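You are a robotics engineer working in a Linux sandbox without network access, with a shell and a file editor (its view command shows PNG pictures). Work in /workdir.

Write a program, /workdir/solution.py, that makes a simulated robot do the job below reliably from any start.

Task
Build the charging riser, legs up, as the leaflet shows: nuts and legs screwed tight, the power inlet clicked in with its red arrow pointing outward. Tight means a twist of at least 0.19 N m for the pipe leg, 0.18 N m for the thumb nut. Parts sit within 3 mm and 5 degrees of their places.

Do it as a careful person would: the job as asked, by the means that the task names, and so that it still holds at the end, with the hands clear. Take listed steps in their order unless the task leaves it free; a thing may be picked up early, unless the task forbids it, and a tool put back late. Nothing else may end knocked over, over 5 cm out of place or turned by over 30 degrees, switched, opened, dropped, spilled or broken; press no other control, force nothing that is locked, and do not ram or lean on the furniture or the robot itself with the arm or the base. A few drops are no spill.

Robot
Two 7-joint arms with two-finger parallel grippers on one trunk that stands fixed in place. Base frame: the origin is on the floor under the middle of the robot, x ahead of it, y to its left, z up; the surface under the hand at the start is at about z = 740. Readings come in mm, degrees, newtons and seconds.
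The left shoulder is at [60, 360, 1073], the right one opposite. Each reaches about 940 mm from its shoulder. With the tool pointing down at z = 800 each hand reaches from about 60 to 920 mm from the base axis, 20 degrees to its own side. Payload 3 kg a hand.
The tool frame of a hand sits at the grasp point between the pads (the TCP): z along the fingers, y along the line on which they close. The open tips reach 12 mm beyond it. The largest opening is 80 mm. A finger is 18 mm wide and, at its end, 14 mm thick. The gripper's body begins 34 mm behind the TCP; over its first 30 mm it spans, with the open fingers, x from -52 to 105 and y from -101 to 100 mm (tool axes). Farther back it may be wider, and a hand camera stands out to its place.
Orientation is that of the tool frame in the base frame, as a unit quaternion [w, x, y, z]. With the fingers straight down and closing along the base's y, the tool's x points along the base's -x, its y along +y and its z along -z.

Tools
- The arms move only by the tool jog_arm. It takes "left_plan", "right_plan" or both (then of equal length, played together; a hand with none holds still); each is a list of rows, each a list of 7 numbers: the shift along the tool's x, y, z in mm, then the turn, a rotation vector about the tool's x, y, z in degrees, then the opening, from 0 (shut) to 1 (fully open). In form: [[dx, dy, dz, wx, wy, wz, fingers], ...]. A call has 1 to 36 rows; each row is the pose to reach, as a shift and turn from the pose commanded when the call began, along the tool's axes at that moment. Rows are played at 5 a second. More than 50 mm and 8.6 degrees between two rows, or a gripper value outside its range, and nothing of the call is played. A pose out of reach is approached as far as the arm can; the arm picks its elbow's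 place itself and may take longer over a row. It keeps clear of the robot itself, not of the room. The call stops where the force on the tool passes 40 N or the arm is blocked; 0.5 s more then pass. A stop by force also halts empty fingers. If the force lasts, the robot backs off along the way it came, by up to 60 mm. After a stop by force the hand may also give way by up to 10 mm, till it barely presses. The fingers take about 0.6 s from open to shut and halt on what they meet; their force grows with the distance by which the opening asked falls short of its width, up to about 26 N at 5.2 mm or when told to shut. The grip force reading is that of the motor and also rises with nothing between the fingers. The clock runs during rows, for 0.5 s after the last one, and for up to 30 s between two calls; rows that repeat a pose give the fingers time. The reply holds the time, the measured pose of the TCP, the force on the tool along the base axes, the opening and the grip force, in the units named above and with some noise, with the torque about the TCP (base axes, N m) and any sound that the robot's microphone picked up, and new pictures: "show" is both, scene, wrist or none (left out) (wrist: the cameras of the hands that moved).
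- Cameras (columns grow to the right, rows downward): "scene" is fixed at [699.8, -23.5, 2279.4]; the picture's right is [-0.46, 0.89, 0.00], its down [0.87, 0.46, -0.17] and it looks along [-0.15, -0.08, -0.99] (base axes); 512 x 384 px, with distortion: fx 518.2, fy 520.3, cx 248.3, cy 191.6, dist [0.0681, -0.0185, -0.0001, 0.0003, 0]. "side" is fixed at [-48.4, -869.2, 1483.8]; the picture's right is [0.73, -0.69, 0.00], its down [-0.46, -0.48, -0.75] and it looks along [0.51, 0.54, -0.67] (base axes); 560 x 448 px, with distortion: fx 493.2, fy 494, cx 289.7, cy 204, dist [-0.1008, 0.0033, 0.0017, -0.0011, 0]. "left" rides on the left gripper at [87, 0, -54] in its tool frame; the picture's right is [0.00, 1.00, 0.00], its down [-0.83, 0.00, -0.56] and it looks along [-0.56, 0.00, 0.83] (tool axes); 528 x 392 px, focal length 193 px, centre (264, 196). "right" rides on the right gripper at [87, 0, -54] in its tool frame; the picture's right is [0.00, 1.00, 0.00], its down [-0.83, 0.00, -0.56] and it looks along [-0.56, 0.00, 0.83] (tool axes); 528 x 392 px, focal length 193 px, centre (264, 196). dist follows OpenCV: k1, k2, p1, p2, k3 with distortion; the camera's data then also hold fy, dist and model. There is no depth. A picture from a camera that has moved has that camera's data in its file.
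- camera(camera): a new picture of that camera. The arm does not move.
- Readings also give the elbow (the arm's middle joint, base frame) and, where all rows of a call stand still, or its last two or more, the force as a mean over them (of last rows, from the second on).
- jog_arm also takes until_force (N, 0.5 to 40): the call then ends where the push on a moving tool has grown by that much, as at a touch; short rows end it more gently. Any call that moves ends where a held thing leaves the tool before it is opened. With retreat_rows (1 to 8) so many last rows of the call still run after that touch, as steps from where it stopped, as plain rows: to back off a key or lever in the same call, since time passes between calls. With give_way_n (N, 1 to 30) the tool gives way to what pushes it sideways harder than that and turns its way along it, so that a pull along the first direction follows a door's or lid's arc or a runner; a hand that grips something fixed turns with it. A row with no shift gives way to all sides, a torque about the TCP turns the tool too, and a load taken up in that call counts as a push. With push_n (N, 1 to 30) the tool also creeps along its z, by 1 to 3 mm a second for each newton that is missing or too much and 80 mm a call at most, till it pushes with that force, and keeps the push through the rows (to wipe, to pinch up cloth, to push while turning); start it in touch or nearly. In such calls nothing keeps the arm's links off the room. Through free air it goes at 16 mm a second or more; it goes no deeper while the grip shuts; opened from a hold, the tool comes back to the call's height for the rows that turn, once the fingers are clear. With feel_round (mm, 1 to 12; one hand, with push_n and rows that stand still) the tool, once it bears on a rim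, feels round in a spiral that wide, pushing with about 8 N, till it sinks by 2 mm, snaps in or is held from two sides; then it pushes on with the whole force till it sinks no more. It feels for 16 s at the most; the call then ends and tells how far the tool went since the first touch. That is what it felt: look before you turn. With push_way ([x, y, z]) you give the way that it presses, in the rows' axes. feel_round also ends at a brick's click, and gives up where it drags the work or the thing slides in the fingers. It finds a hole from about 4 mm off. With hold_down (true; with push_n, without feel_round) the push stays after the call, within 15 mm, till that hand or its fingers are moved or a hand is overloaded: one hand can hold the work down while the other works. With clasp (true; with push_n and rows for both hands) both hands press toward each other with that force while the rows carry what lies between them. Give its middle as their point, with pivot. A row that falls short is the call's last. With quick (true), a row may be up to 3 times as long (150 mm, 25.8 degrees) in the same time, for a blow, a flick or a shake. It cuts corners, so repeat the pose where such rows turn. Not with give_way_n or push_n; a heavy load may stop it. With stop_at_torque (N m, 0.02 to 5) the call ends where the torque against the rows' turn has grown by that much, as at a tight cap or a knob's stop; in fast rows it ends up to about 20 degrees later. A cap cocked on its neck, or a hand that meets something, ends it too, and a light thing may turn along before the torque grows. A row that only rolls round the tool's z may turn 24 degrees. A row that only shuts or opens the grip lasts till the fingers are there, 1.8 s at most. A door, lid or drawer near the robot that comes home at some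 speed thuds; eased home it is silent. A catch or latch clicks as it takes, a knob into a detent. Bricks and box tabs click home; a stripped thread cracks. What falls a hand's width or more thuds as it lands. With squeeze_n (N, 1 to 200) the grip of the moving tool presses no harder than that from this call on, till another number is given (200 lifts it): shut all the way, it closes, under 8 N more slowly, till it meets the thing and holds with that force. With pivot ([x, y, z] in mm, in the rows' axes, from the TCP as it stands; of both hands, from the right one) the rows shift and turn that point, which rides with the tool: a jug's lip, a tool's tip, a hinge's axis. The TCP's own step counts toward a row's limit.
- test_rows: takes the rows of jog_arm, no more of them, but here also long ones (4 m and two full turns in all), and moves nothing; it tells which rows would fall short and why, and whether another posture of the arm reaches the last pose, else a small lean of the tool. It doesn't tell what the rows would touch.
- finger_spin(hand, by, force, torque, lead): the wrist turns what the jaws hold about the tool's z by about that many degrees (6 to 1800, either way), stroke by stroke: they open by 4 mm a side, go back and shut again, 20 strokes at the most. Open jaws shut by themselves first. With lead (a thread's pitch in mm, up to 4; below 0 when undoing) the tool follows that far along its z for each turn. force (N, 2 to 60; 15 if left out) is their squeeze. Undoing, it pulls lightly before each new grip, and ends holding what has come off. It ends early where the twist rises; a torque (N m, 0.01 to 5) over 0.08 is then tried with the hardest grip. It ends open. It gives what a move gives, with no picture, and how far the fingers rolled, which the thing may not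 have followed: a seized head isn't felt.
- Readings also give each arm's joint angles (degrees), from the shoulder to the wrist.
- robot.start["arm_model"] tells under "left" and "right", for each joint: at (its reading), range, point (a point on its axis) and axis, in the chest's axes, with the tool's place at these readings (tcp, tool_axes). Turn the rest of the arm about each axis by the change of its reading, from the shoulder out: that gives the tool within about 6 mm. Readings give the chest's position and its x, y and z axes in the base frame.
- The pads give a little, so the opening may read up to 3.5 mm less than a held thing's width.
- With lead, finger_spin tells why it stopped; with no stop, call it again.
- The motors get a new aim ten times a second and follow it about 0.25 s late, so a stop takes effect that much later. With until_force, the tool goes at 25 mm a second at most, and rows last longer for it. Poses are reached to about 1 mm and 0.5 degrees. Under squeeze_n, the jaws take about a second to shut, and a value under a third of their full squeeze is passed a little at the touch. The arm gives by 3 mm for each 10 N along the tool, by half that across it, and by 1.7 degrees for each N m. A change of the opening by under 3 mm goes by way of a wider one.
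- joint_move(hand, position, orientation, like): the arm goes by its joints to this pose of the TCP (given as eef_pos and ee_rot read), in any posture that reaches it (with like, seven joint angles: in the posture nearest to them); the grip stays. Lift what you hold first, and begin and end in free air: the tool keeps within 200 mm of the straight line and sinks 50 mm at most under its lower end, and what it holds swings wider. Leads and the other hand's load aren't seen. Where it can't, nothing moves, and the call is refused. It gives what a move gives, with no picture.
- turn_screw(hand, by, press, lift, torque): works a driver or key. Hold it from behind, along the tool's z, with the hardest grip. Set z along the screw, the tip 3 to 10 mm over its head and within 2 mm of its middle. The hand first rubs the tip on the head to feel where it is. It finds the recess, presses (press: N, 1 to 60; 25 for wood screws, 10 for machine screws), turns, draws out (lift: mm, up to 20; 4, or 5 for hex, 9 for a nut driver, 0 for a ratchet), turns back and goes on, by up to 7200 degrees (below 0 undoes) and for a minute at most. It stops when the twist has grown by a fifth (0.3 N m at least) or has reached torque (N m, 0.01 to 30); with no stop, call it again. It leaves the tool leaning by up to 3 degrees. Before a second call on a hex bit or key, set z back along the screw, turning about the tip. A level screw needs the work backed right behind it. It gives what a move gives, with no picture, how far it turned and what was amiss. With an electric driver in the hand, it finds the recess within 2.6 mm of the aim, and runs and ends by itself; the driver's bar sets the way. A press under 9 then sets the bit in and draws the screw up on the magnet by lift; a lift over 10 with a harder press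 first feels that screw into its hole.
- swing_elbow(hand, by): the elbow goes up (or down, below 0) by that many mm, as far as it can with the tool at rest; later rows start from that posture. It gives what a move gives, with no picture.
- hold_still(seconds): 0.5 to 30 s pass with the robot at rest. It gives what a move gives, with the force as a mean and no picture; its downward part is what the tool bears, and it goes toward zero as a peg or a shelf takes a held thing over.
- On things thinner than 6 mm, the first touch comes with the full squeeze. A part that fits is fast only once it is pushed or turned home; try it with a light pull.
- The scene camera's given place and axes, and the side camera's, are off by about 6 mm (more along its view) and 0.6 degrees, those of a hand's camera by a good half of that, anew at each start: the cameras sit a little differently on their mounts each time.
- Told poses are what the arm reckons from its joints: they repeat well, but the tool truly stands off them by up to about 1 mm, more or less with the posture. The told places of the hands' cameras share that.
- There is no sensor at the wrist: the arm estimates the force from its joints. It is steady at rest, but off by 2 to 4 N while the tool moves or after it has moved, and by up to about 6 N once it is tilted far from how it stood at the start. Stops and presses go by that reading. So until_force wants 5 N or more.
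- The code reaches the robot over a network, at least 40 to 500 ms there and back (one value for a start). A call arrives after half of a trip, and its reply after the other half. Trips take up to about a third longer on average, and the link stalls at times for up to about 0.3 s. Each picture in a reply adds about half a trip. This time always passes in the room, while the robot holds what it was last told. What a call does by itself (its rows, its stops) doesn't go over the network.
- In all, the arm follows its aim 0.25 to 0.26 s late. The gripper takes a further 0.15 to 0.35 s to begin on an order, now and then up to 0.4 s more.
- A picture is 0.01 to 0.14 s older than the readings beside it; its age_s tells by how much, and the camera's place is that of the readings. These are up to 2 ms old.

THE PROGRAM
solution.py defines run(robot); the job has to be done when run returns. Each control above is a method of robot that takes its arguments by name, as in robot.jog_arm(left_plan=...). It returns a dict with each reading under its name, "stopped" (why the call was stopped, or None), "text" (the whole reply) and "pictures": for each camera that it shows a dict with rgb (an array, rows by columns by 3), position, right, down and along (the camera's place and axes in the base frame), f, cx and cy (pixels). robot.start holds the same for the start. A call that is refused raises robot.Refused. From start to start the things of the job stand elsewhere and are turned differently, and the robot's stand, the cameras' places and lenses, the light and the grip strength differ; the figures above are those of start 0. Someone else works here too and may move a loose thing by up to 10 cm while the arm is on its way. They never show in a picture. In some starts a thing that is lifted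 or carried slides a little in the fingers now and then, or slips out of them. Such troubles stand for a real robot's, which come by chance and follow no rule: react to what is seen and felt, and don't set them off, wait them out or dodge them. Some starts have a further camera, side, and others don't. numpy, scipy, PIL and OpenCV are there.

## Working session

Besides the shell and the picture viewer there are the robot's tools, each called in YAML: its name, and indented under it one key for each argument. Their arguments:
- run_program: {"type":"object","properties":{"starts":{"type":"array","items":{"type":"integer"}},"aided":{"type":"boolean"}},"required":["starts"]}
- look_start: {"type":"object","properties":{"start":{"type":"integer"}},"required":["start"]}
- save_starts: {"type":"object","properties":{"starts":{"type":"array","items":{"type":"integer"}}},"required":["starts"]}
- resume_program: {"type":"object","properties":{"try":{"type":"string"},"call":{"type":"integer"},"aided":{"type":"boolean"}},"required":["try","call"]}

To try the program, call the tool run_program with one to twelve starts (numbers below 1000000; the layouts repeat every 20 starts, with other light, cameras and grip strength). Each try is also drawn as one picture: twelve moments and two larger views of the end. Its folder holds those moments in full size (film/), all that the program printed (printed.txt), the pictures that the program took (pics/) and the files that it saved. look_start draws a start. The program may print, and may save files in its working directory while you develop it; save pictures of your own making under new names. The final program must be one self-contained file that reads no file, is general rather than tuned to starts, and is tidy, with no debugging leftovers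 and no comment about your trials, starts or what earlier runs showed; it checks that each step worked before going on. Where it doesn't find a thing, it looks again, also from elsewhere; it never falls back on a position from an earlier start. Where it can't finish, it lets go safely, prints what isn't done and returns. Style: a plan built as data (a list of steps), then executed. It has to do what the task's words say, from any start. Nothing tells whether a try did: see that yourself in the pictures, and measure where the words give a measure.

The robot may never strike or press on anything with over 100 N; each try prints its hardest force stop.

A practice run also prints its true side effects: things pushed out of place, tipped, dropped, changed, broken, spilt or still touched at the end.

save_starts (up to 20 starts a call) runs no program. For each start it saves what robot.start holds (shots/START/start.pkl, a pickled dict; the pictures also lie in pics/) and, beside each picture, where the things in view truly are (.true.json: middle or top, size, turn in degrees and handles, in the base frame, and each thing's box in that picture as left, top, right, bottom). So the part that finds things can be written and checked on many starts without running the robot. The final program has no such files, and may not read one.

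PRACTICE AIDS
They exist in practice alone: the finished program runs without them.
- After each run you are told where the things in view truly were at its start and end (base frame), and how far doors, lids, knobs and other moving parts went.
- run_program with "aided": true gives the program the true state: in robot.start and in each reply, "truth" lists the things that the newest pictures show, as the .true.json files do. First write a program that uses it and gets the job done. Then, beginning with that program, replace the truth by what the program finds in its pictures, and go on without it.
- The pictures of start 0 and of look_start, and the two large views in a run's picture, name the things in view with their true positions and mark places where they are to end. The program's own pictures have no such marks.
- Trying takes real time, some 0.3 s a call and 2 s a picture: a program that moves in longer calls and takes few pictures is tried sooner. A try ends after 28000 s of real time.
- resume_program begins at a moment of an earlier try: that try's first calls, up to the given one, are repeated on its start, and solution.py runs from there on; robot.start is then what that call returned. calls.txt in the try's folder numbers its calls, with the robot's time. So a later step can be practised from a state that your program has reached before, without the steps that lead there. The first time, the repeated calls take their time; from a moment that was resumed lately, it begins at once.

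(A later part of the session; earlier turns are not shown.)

View /workdir/tmp/sc0.png

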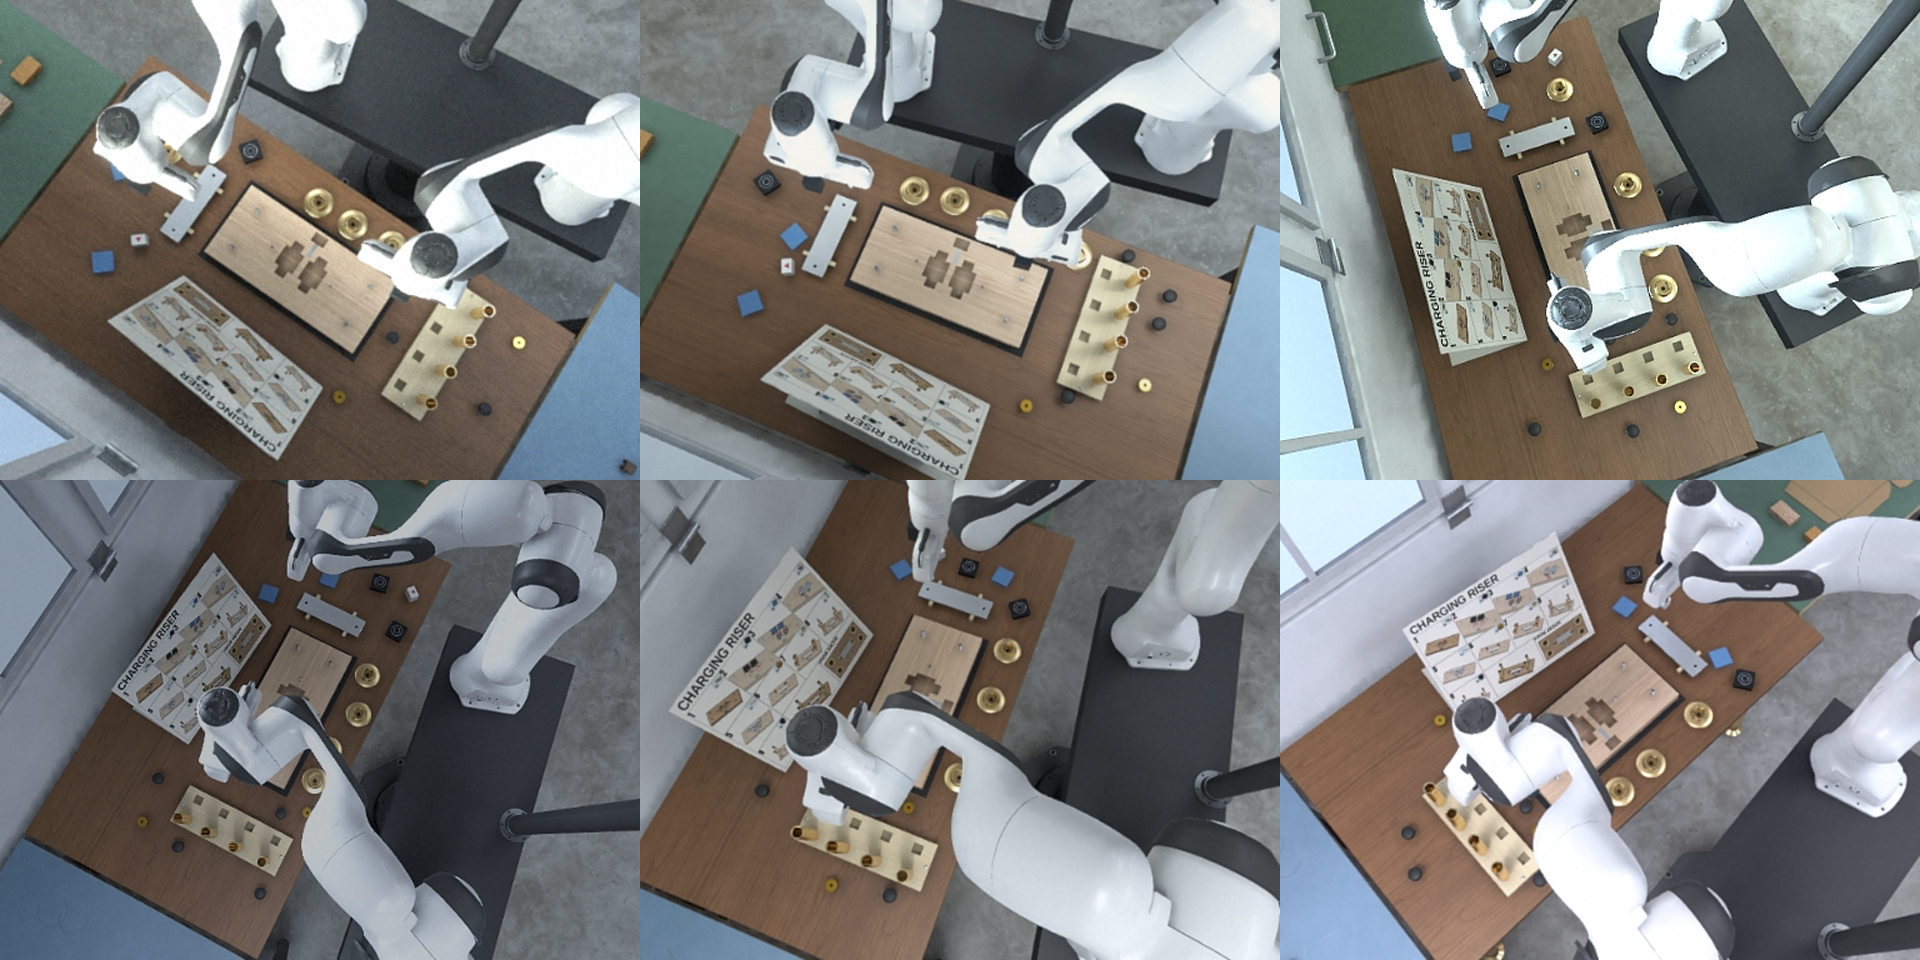

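View /workdir/tmp/sc6.png

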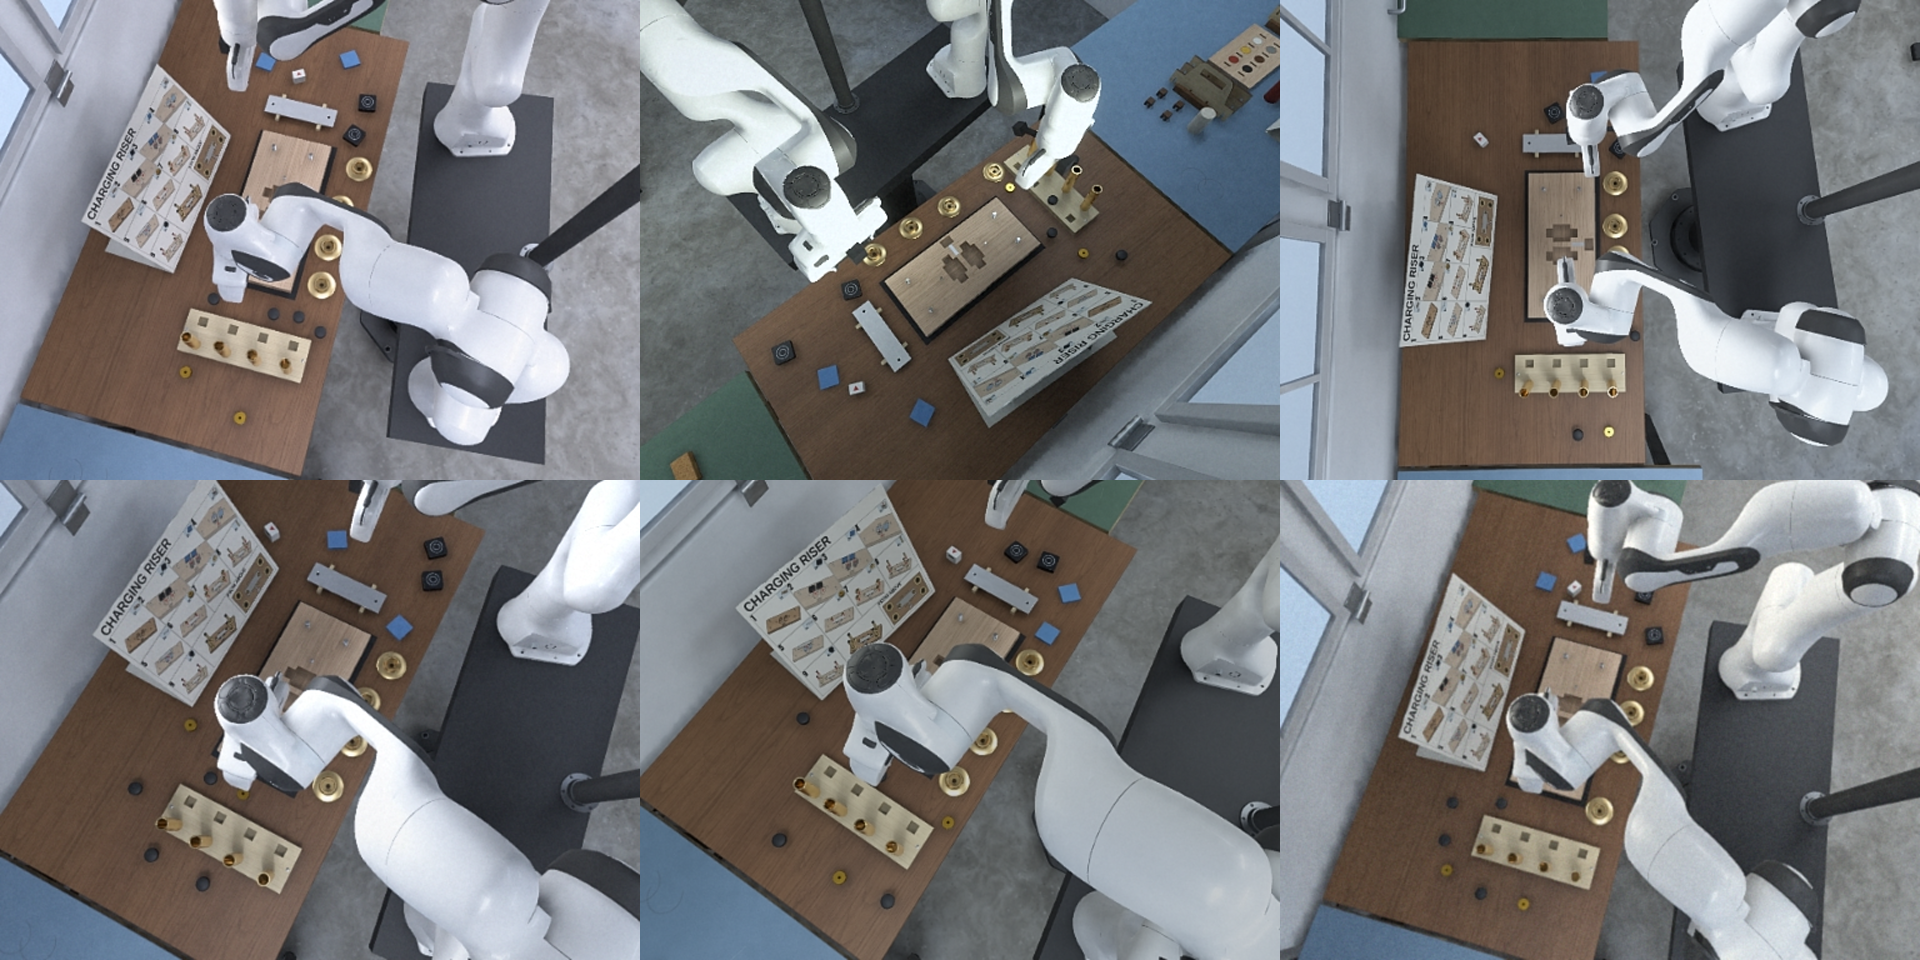

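View /workdir/tmp/sc12.png

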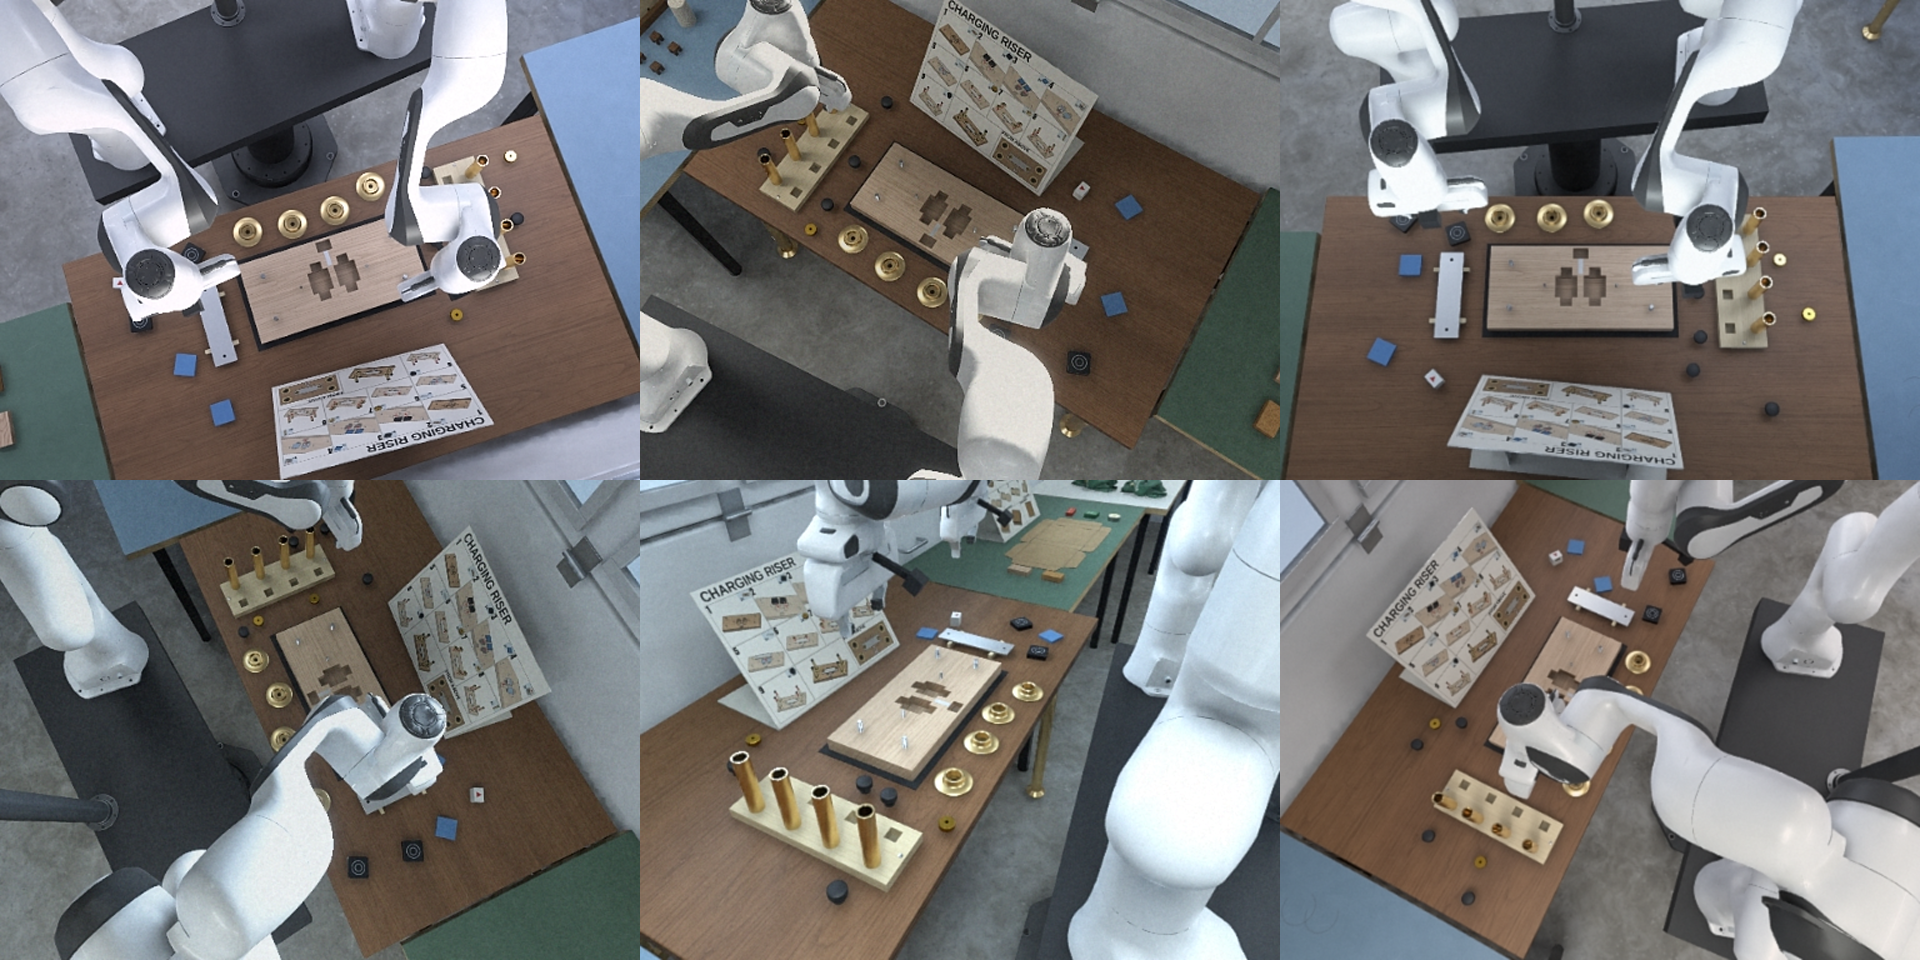

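```bash
cd /workdir; cat > tmp/truth.py <<'E'
import json,glob,pickle
def things(s):
    out={}
    for f in glob.glob(f'/workdir/shots/{s}/pics/*.true.json'):
        for t in json.load(open(f))['things']:
            out[(t['name'],tuple(t.get('centre',t.get('top'))))]=t
    return sorted(out.values(),key=lambda t:t['name'])
if __name__=='__main__':
  for s in range(20):
    d=pickle.load(open(f'/workdir/shots/{s}/start.pkl','rb'))
    print(s,d['left_eef_pos'],d['right_eef_pos'])
    by={}
    for t in things(s): by.setdefault(t['name'],[]).append('%d,%d'%tuple(t['centre'][:2])+('/%d'%t['yaw'] if t['name'] in('cover plate',) else ''))
    print('   ',' | '.join(k.split()[-1]+' '+' '.join(v) for k,v in by.items()), set(t['foot_top_z'][0] for t in things(s)))
E
python3 tmp/truth.py
```

```text
0 [479.7, 73.3, 1045.6] [529.1, -453.8, 1019.1]
    unit 332,-377 351,-655 | plate 510,-435/-6 | pad 735,-553 518,-631 | glide 388,147 360,218 569,132 611,388 | flange 374,35 372,-72 365,-170 426,-558 | leg 429,278 506,270 584,262 {752.0, 760.0, 740.0}
1 [480.5, 63.8, 998.8] [450.9, -356.8, 1028.5]
    unit 424,-576 339,-363 | plate 510,-385/-6 | pad 714,-513 534,-468 | glide 718,248 502,410 365,311 432,421 | flange 391,197 369,-11 341,-121 343,-223 | leg 428,328 506,320 584,312 {752.0, 760.0, 740.0}
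2 [631.5, 247.8, 992.6] [601.1, -328.2, 1059.8]
    unit 515,-525 343,-255 | plate 510,-285/-6 | pad 699,-361 573,-403 | glide 406,305 609,498 816,396 566,283 | flange 388,227 362,109 346,-60 394,-391 | leg 428,428 506,420 584,412 {752.0, 760.0, 740.0}
3 [556.1, 96.2, 1085.4] [579.1, -386.7, 1057.4]
    unit 410,-533 314,-408 | plate 510,-385/-6 | pad 708,-385 556,-495 | glide 657,376 780,232 435,201 410,407 | flange 381,84 376,-11 333,-136 348,-253 | leg 428,328 506,320 584,312 {752.0, 760.0, 740.0}
4 [602.8, 221.4, 998.6] [587.1, -268.5, 1013.0]
    unit 384,-355 551,-444 | plate 560,-335/-6 | pad 451,-443 733,-391 | glide 401,208 864,289 591,262 504,430 | flange 423,135 420,40 396,-81 387,-228 | leg 478,378 556,370 634,362 {752.0, 760.0, 740.0}
5 [577.7, 243.6, 1019.0] [564.2, -299.7, 1065.7]
    unit 361,-381 779,-439 | plate 560,-335/-6 | pad 732,-347 446,-393 | glide 551,231 412,331 633,506 714,453 | flange 431,154 412,53 399,-52 391,-230 | leg 479,378 556,369 634,361 {752.0, 760.0, 740.0}
6 [541.8, 193.5, 1017.8] [613.1, -249.4, 1071.7]
    unit 349,-286 326,-393 | plate 510,-335/-6 | pad 396,-531 638,-485 | glide 421,248 641,236 361,277 484,250 | flange 376,154 374,50 357,-66 323,-188 | leg 428,378 506,370 584,362 {752.0, 760.0, 740.0}
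7 [551.6, 111.1, 1019.3] [393.1, -357.4, 1041.3]
    unit 354,-412 359,-646 | plate 510,-435/-6 | pad 726,-486 491,-601 | glide 646,121 534,364 579,203 831,207 | flange 378,161 363,-28 332,-161 317,-296 | leg 429,278 506,270 584,262 {752.0, 745.0, 740.0, 760.0}
8 [556.8, 176.2, 1012.1] [471.4, -215.6, 986.5]
    unit 557,-378 374,-250 | plate 560,-285/-6 | pad 410,-464 463,-376 | glide 560,289 395,303 479,295 589,556 | flange 432,223 417,74 414,-20 399,-147 | leg 478,428 556,420 634,412 {752.0, 760.0, 740.0}
9 [518.5, 187.3, 990.4] [478.7, -295.6, 1061.6]
    unit 335,-473 314,-384 | plate 510,-285/-6 | pad 581,-407 350,-236 | glide 634,281 686,482 784,364 555,496 | flange 375,198 359,79 363,-26 335,-135 | leg 428,428 506,420 584,412 {752.0, 760.0, 740.0}
10 [581.1, 258.9, 1060.9] [617.0, -286.9, 1044.1]
    unit 622,-412 531,-422 | plate 610,-285/-6 | pad 446,-224 442,-359 | glide 774,527 647,301 882,264 497,529 | flange 488,232 471,113 462,-13 453,-129 | leg 528,428 606,420 684,412 {752.0, 760.0, 740.0}
11 [538.1, 28.5, 1073.2] [469.7, -398.9, 1088.1]
    unit 326,-412 372,-535 | plate 510,-435/-6 | pad 665,-528 596,-668 | glide 783,151 656,131 659,359 780,247 | flange 398,105 367,-67 357,-175 344,-281 | leg 429,278 506,270 584,262 {752.0, 760.0, 740.0}
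12 [679.0, 154.7, 995.8] [513.5, -304.6, 1093.7]
    unit 387,-325 484,-496 | plate 560,-335/-6 | pad 622,-437 758,-398 | glide 431,278 595,231 493,249 625,431 | flange 406,145 426,39 414,-70 388,-179 | leg 478,378 556,370 634,362 {752.0, 760.0, 740.0}
13 [624.8, 278.9, 1065.9] [483.4, -272.1, 1009.3]
    unit 417,-264 446,-451 | plate 610,-335/-6 | pad 607,-474 849,-419 | glide 577,444 528,238 658,234 842,241 | flange 483,145 461,34 448,-84 453,-179 | leg 528,378 606,370 684,362 {752.0, 760.0, 740.0}
14 [642.9, 160.9, 1034.0] [479.4, -288.4, 1077.0]
    unit 412,-311 363,-438 | plate 560,-335/-6 | pad 478,-424 674,-491 | glide 616,237 718,226 789,198 887,355 | flange 394,30 453,258 393,-84 381,-209 | leg 478,378 556,370 634,362 {752.0, 760.0, 740.0}
15 [633.7, 230.2, 1043.3] [485.9, -257.5, 996.6]
    unit 459,-482 323,-446 | plate 510,-335/-6 | pad 630,-327 563,-480 | glide 643,416 765,205 744,407 380,243 | flange 370,160 376,39 325,-76 315,-260 | leg 428,378 506,370 584,362 {752.0, 760.0, 740.0}
16 [533.7, 161.4, 1051.5] [535.9, -298.4, 1015.4]
    unit 345,-351 426,-491 | plate 510,-335/-6 | pad 333,-455 655,-342 | glide 468,249 452,439 523,238 765,284 | flange 381,158 368,35 364,-70 325,-174 | leg 428,378 506,370 584,362 {752.0, 760.0, 740.0}
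17 [552.3, 255.3, 1014.1] [498.6, -218.0, 1065.2]
    unit 457,-315 424,-471 | plate 610,-285/-6 | pad 760,-465 631,-366 | glide 628,584 837,197 918,292 782,490 | flange 489,239 467,118 430,-42 447,-154 | leg 528,428 606,420 684,412 {752.0, 760.0, 740.0}
18 [515.4, 97.8, 1002.8] [513.7, -383.8, 1095.1]
    unit 398,-343 380,-510 | plate 560,-385/-6 | pad 511,-519 709,-506 | glide 456,190 841,306 395,191 796,221 | flange 423,96 413,-2 403,-120 397,-245 | leg 479,328 556,319 634,311 {752.0, 760.0, 740.0}
19 [478.2, 80.3, 1062.5] [504.2, -325.1, 988.9]
    unit 803,-393 532,-554 | plate 610,-435/-6 | pad 404,-573 651,-622 | glide 856,199 538,139 624,137 853,311 | flange 486,37 468,-66 447,-211 428,-382 | leg 529,278 606,270 684,262 {752.0, 760.0, 740.0}
```

```bash
cd /workdir; cat > tmp/geo.py <<'E'
import numpy as np, cv2, json, pickle
def load(path):
    d=json.load(open(path.replace('.png','.json')))
    d={k:(np.array(v,float) if isinstance(v,list) else v) for k,v in d.items()}
    d['rgb']=cv2.imread(path)[:,:,::-1].copy(); return d
def Rc(p): return np.array([p['right'],p['down'],p['along']],float)
def project(p,P):
    P=np.asarray(P,float); q=(P-p['position'])@Rc(p).T
    x=q[...,0]/q[...,2]; y=q[...,1]/q[...,2]
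    if 'dist' in p:
        k1,k2,p1,p2,k3=p['dist']; r2=x*x+y*y; g=1+k1*r2+k2*r2**2+k3*r2**3
        x,y=x*g+2*p1*x*y+p2*(r2+2*x*x), y*g+p1*(r2+2*y*y)+2*p2*x*y
    return np.stack([p['f']*x+p['cx'],p.get('fy',p['f'])*y+p['cy']],-1)
def ray(p,uv):
    K=np.array([[p['f'],0,p['cx']],[0,p.get('fy',p['f']),p['cy']],[0,0,1]])
    n=cv2.undistortPoints(np.array(uv,float).reshape(-1,1,2),K,np.array(p.get('dist',np.zeros(5)),float)).reshape(-1,2)
    d=np.c_[n,np.ones(len(n))]@Rc(p); d/=np.linalg.norm(d,axis=1)[:,None]
    return d.reshape(np.shape(uv)[:-1]+(3,))
def onz(p,uv,z):
    d=ray(p,uv); return p['position']+d*((z-p['position'][2])/d[...,2:3])
def tri(obs):
    A=np.zeros((3,3));b=np.zeros(3)
    for p,uv in obs:
        d=ray(p,uv); M=np.eye(3)-np.outer(d,d); A+=M;b+=M@p['position']
    return np.linalg.solve(A,b)
def warp(p,o,ex,ey,w,h):
    u,v=np.meshgrid(np.arange(w),np.arange(h))
    P=np.array(o,float)+u[...,None]*np.array(ex,float)+v[...,None]*np.array(ey,float)
    uv=project(p,P).astype(np.float32)
    return cv2.remap(p['rgb'],uv[...,0],uv[...,1],cv2.INTER_CUBIC)
def save(n,im): cv2.imwrite(n,np.ascontiguousarray(im[:,:,::-1]) if im.ndim==3 else im)
E
python3 -c "
import cv2,numpy as np
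a=cv2.resize(cv2.imread('shots/16/pics/000_scene.png'),None,fx=3,fy=3,interpolation=cv2.INTER_CUBIC)
cv2.imwrite('tmp/a.png',a)
a=cv2.resize(cv2.imread('shots/0/pics/000_scene.png'),None,fx=2,fy=2,interpolation=cv2.INTER_CUBIC)
b=cv2.resize(cv2.imread('shots/0/pics/000_right.png'),None,fx=2,fy=2,interpolation=cv2.INTER_CUBIC)
cv2.imwrite('tmp/b.png',np.hstack([a,b[:768]]))
"
```

```text
(no output)
```

View /workdir/tmp/a.png

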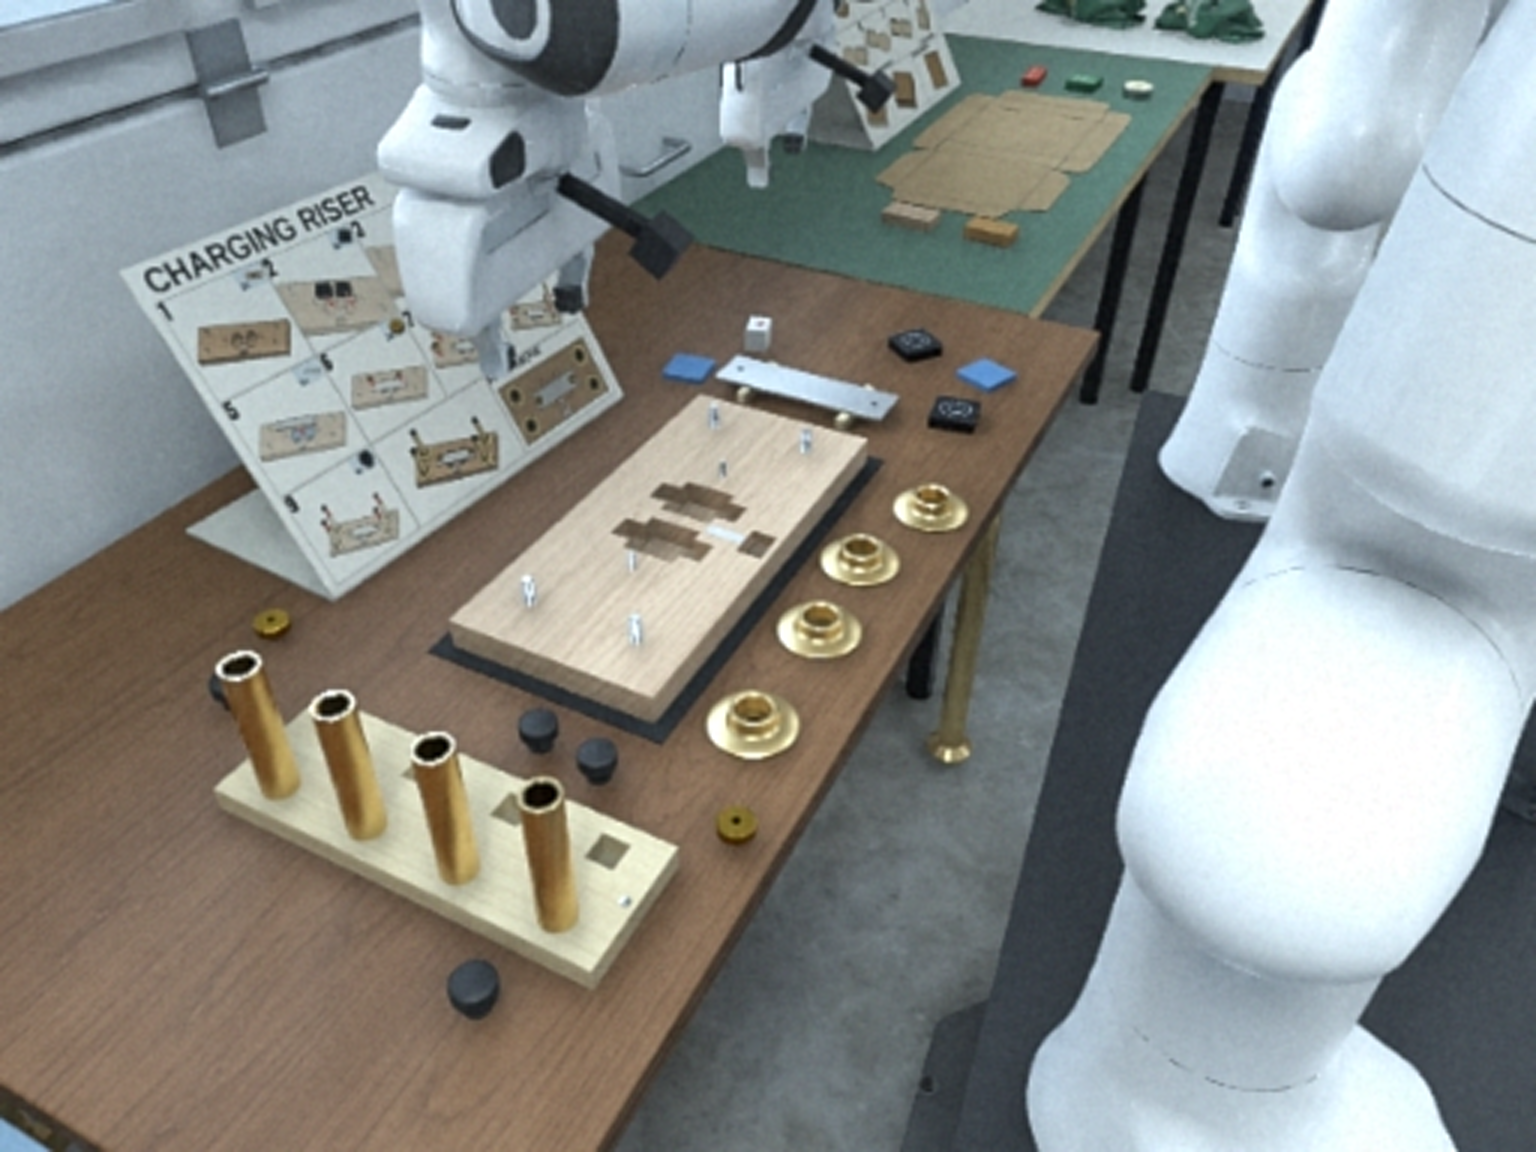

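View /workdir/tmp/b.png

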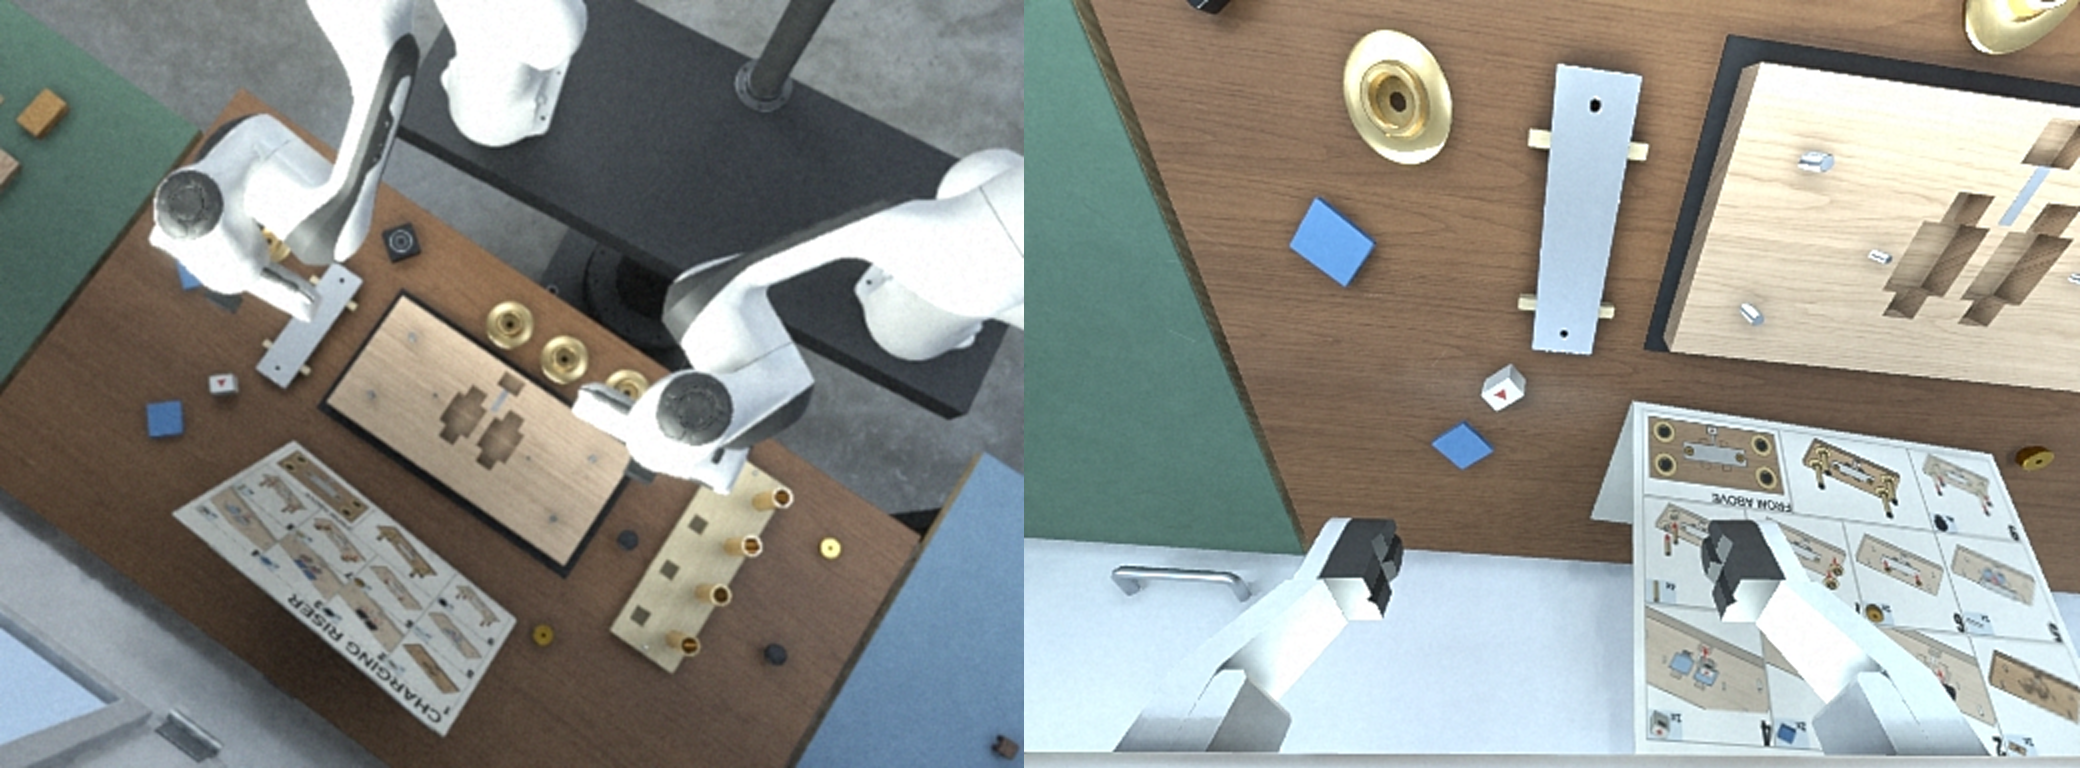

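```bash
cd /workdir/tmp; python3 -c "
from geo import *
np.set_printoptions(precision=1,suppress=True)
s=load('../shots/0/pics/000_scene.png'); r=load('../shots/0/pics/000_right.png')
A=onz(s,[293/2,441/2],742);B=onz(s,[517/2,616/2],742);print(A,B,np.linalg.norm(A-B))
print(onz(r,[(1634-1024)/2,402/2],742),onz(r,[(1994-1024)/2,453/2],742))
for z in (900,950,1000,1020):
  a=onz(s,[173/2,515/2],z);b=onz(s,[443/2,737/2],z);print(a,b,np.linalg.norm(a-b))
print('board',tri([(s,[402/2,295/2]),(r,[(1759-1024)/2,63/2])]),tri([(s,[326/2,401/2]),(r,[(1674-1024)/2,351/2])]))
print(onz(s,[[402/2,295/2],[326/2,401/2],[562/2,568/2],[481/2,428/2],[511/2,383/2],[222/2,384/2]],768))
print(onz(s,[[542/2,635/2],[830/2,548/2]],750))
"
```

```text
[ 682.6 -373.8  742. ] [753.5  37.8 742. ] 417.62642192691294
[ 679.3 -367.5  742. ] [752.4  58.6 742. ]
[ 841.1 -428.8  900. ] [922.8  16.2 900. ] 452.4238155942729
[ 836.  -414.1  950. ] [914.7  14.7 950. ] 436.0245182333089
[ 830.8 -399.4 1000. ] [ 906.6   13.3 1000. ] 419.625220872345
[ 828.8 -393.5 1020. ] [ 903.4   12.7 1020. ] 413.0655019279595
board [ 413.  -330.3  769.8] [ 606.3 -349.8  771.7]
[[ 416.7 -331.1  768. ]
 [ 609.3 -354.   768. ]
 [ 663.6   63.3  768. ]
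 [ 539.2 -133.   768. ]
 [ 459.5 -124.7  768. ]
 [ 657.6 -501.5  768. ]]
[[760.   81.2 750. ]
 [457.7 393.8 750. ]]
```

```bash
cd /workdir; mkdir -p src; cat > src/explib.py <<'E'
import numpy as np, cv2, pickle, time
from scipy.spatial.transform import Rotation as Rot
np.set_printoptions(precision=2,suppress=True,linewidth=200)
DOWN=np.diag([-1.,1,-1])
def Rz(a): return Rot.from_euler('z',a,degrees=True).as_matrix()
def Ry(a): return Rot.from_euler('y',a,degrees=True).as_matrix()
def down(yaw=0,pitch=0): return Rz(yaw)@Ry(-pitch)@DOWN
CAM=np.array([87.,0,-54])
class Arm:
    def __init__(s,robot,name):
        s.robot=robot;s.name=name;s.take(robot.start);s.cp,s.cR=s.p.copy(),s.R.copy();s.grip=min(1,s.opening/80)
    def take(s,r):
        s.last=r;s.p=np.array(r[s.name+'_eef_pos'],float);q=r[s.name+'_ee_rot']
        s.R=Rot.from_quat([q[1],q[2],q[3],q[0]]).as_matrix();s.opening=r[s.name+'_opening'];s.F=np.array(r[s.name+'_force'])
    def sync(s): s.cp,s.cR=s.p.copy(),s.R.copy()
    def say(s,tag=''):
        r=s.last;n=s.name
        extra=[l for l in r['text'].split('\n') if not l.startswith(('left_','right_','chest','time_s'))]
        print(tag,n,'t',r['time_s'],'p',s.p,'err',s.p-s.cp,np.degrees(Rot.from_matrix(s.R@s.cR.T).as_rotvec()),'F',r[n+'_force'],'T',r[n+'_ft_torque'],'o',s.opening,r[n+'_grasp_force'],'j',r[n+'_joint angles'],extra)
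    def move(s,p=None,R=None,grip=None,step=40,hold=0,tag='',**kw):
        p=s.cp if p is None else np.array(p,float);R=s.cR if R is None else R
        if grip is not None:s.grip=grip
        d=s.cR.T@(p-s.cp);w=np.degrees(Rot.from_matrix(s.cR.T@R).as_rotvec())
        n=max(1,int(np.ceil(max(np.linalg.norm(d)/step,np.linalg.norm(w)/8))))
        rows=[[*map(float,d*k/n),*map(float,w*k/n),float(s.grip)] for k in list(range(1,n+1))+[n]*hold]
        r=s.robot.jog_arm(**{s.name+'_plan':rows},**kw);s.take(r);s.cp,s.cR=p,R
        s.say(tag)
        if r['stopped'] or 'push_n' in kw or 'give_way_n' in kw: s.sync()
        return r
    def look(s):
        return s.robot.camera(camera=s.name)['pictures'][s.name]
E
cat src/explib.py - > solution.py <<'E'
def run(robot):
    print([a for a in dir(robot) if not a.startswith('_')])
    print(robot.start.get('truth'))
    L,R=Arm(robot,'left'),Arm(robot,'right')
    h=np.array([.985,-.174,0]);e=np.array([.174,.985,0]);z=np.array([0,0,1.])
    u=.5*h+.866*z;n=-.866*h+.5*z;O=np.array([681,-371,742.])
    L.move([450,400,1050])
    def view(a,s,dist,pitch):
        M=down(-10,pitch);c=O+a*e+s*u+dist*n;p=c-M@CAM
        print('clear',(p+M@[0,0,12]-O)@n)
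        R.move(p,M,grip=1,show='wrist',hold=1)
    view(210,150,260,26)
    for a in (50,155,260,365): view(a,190,95,55)
    for a in (365,260,155,50): view(a,100,95,55)
    for a in (70,230,365): view(a,50,110,45)
    R.move([560,-133,950],down(-7),show='wrist',hold=1)
    print(R.last.get('truth'))
    R.move([570,-133,820],down(-7),show='wrist',hold=1)
    print(R.last.get('truth'))
    R.move([520,-128,800],down(-7),show='wrist',hold=1)
    R.move([520,-128,850],down(-7))
    R.move([520,-290,820],down(-7),show='wrist',hold=1)
    R.move([600,-510,850],down(-7))
    R.move([670,-510,800],down(-7),show='wrist',hold=1)
    print(R.last.get('truth'))
    R.move([400,-377,850],down(0))
    R.move([365,-377,790],down(0),show='wrist',hold=1)
    R.move([450,-558,800],down(0),show='wrist',hold=1)
    R.move([450,-558,1000],down(0))
    L.move([480,430,950],down(0),show='wrist',hold=1)
    print(L.last.get('truth'))
    L.move([470,410,790],down(0),show='wrist',hold=1)
    print(L.last.get('truth'))
    L.move([600,400,795],down(0),show='wrist',hold=1)
    L.move([600,400,930],down(0))
    L.move([510,250,920],down(0),show='both',hold=1)
    print(L.last['text'])
    print(L.last.keys())
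E
```

```text
(no output)
```

run_program:
  starts: [0]
  aided: true

```text
start 0: the program ran to its end; ended at 64 s after 29 calls; force stops 0; side effects: none; picture: runs/002_start0/film.png
truly, at the start (base frame, mm): leg flange middle [374.0, 35.0, 750.0], turned -93.0 degrees; foot glide middle [388.0, 147.0, 754.0], turned 138.0 degrees; leg flange middle [372.0, -72.0, 750.0], turned -102.0 degrees; foot glide middle [360.0, 218.0, 754.0], turned -178.0 degrees; leg flange middle [365.0, -170.0, 750.0], turned -96.0 degrees; foot glide middle [569.0, 132.0, 754.0], turned 32.0 degrees; leg flange middle [426.0, -558.0, 750.0], turned 90.0 degrees; foot glide middle [611.0, 388.0, 754.0], turned 45.0 degrees; charging coil unit middle [332.0, -377.0, 747.0], turned 48.0 degrees; foam pad middle [735.0, -553.0, 744.0], turned -144.0 degrees; charging coil unit middle [351.0, -655.0, 747.0], turned -153.0 degrees; foam pad middle [518.0, -631.0, 744.0], turned 137.0 degrees; cover plate middle [510.0, -435.0, 754.0], turned -6.0 degrees; pipe leg middle [429.0, 278.0, 817.0], turned -96.0 degrees; pipe leg middle [506.0, 270.0, 817.0], turned -96.0 degrees; pipe leg middle [584.0, 262.0, 817.0], turned -96.0 degrees
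truly, at the end (base frame, mm): leg flange middle [374.0, 35.0, 750.0], turned -93.0 degrees; foot glide middle [388.0, 147.0, 754.0], turned 138.0 degrees; leg flange middle [372.0, -72.0, 750.0], turned -102.0 degrees; foot glide middle [360.0, 218.0, 754.0], turned -178.0 degrees; leg flange middle [365.0, -170.0, 750.0], turned -96.0 degrees; foot glide middle [569.0, 132.0, 754.0], turned 32.0 degrees; leg flange middle [426.0, -558.0, 750.0], turned 90.0 degrees; foot glide middle [611.0, 388.0, 754.0], turned 45.0 degrees; charging coil unit middle [332.0, -377.0, 747.0], turned 48.0 degrees; foam pad middle [735.0, -553.0, 744.0], turned -144.0 degrees; charging coil unit middle [351.0, -655.0, 747.0], turned -153.0 degrees; foam pad middle [518.0, -631.0, 744.0], turned 137.0 degrees; cover plate middle [510.0, -435.0, 754.0], turned -6.0 degrees; pipe leg middle [429.0, 278.0, 817.0], turned -96.0 degrees; pipe leg middle [506.0, 270.0, 817.0], turned -96.0 degrees; pipe leg middle [584.0, 262.0, 817.0], turned -96.0 degrees
aw': 137.0, 'tilt': 0, 'foot_top_z': [740.0, 749.0]}, {'name': 'cover plate', 'centre': [510.0, -435.0, 754.0], 'size': [200.0, 54.0, 5.0], 'yaw': -6.0, 'tilt': 0, 'foot_top_z': [752.0, 757.0]}, {'name': 'pipe leg', 'centre': [429.0, 278.0, 817.0], 'size': [27.0, 27.0, 115.0], 'yaw': -96.0, 'tilt': 0, 'foot_top_z': [760.0, 875.0]}, {'name': 'pipe leg', 'centre': [506.0, 270.0, 817.0], 'size': [27.0, 27.0, 115.0], 'yaw': -96.0, 'tilt': 0, 'foot_top_z': [760.0, 875.0]}, {'name': 'pipe leg', 'centre': [584.0, 262.0, 817.0], 'size': [27.0, 27.0, 115.0], 'yaw': -96.0, 'tilt': 0, 'foot_top_z': [760.0, 875.0]}]
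 left t 59.2 p [600.3 399.6 794.7] err [ 0.3 -0.4 -0.3] [0.   0.11 0.11] F [-0.4, -1.3, -0.9] T [-0.16, -0.15, 0.04] o 80.0 0.0 j [11.5, 28.4, -14.2, 127.5, 15.5, 25.8, -15.0] ["left joints allow a turn about the tool's z of: [240.0, -160.0]"]
 left t 61.1 p [600.2 399.7 930.2] err [ 0.2 -0.3  0.2] [0. 0. 0.] F [-0.8, -1.6, -0.2] T [0.09, -0.25, -0.08] o 80.0 0.0 j [15.4, 10.7, -19.7, 128.2, 5.4, 41.7, -7.9] ["left joints allow a turn about the tool's z of: [200.0, -130.0]"]
 left t 63.2 p [510.3 249.7 920.3] err [ 0.3 -0.3  0.3] [0.11 0.   0.  ] F [0.2, -1.4, 0.3] T [0.07, -0.01, 0.19] o 80.0 0.0 j [25.4, 0.0, -11.6, 143.9, -0.1, 36.1, 13.9] ["left joints allow a turn about the tool's z of: [220.0, -100.0]"]
time_s: 63.2
left_eef_pos: [510.3, 249.7, 920.3]
left_ee_rot: [0.0, 0.0, 1.0, 0.001]
left_force: [0.2, -1.4, 0.3]
left_ft_torque: [0.07, -0.01, 0.19]
left_opening: 80.0
left_grasp_force: 0.0
left_joint angles: [25.4, 0.0, -11.6, 143.9, -0.1, 36.1, 13.9]
left_elbow: [140.0, 340.1, 1389.1]
right_eef_pos: [449.8, -557.9, 1000.2]
right_ee_rot: [-0.001, -0.001, 1.0, 0.0]
right_force: [0.2, 0.9, -0.2]
right_ft_torque: [-0.25, 0.07, -0.03]
right_opening: 80.0
right_grasp_force: 0.1
right_joint angles: [-83.3, -23.5, 55.7, 143.9, 24.4, 52.5, -45.5]
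right_elbow: [118.1, -270.0, 1380.8]
left joints allow a turn about the tool's z of: [220.0, -100.0]
chest position: [-0.1, -0.3, 1073.1]
chest axes: [[1.0, 0.0, 0.0], [0.0, 1.0, 0.0], [0.0, 0.0, 1.0]]
dict_keys(['stopped', 'text', 'time_s', 'left_eef_pos', 'left_ee_rot', 'left_force', 'left_ft_torque', 'left_opening', 'left_grasp_force', 'left_joint angles', 'left_elbow', 'right_eef_pos', 'right_ee_rot', 'right_force', 'right_ft_torque', 'right_opening', 'right_grasp_force', 'right_joint angles', 'right_elbow', "left joints allow a turn about the tool's z of", 'chest position', 'chest axes', 'truth', 'pictures'])
```

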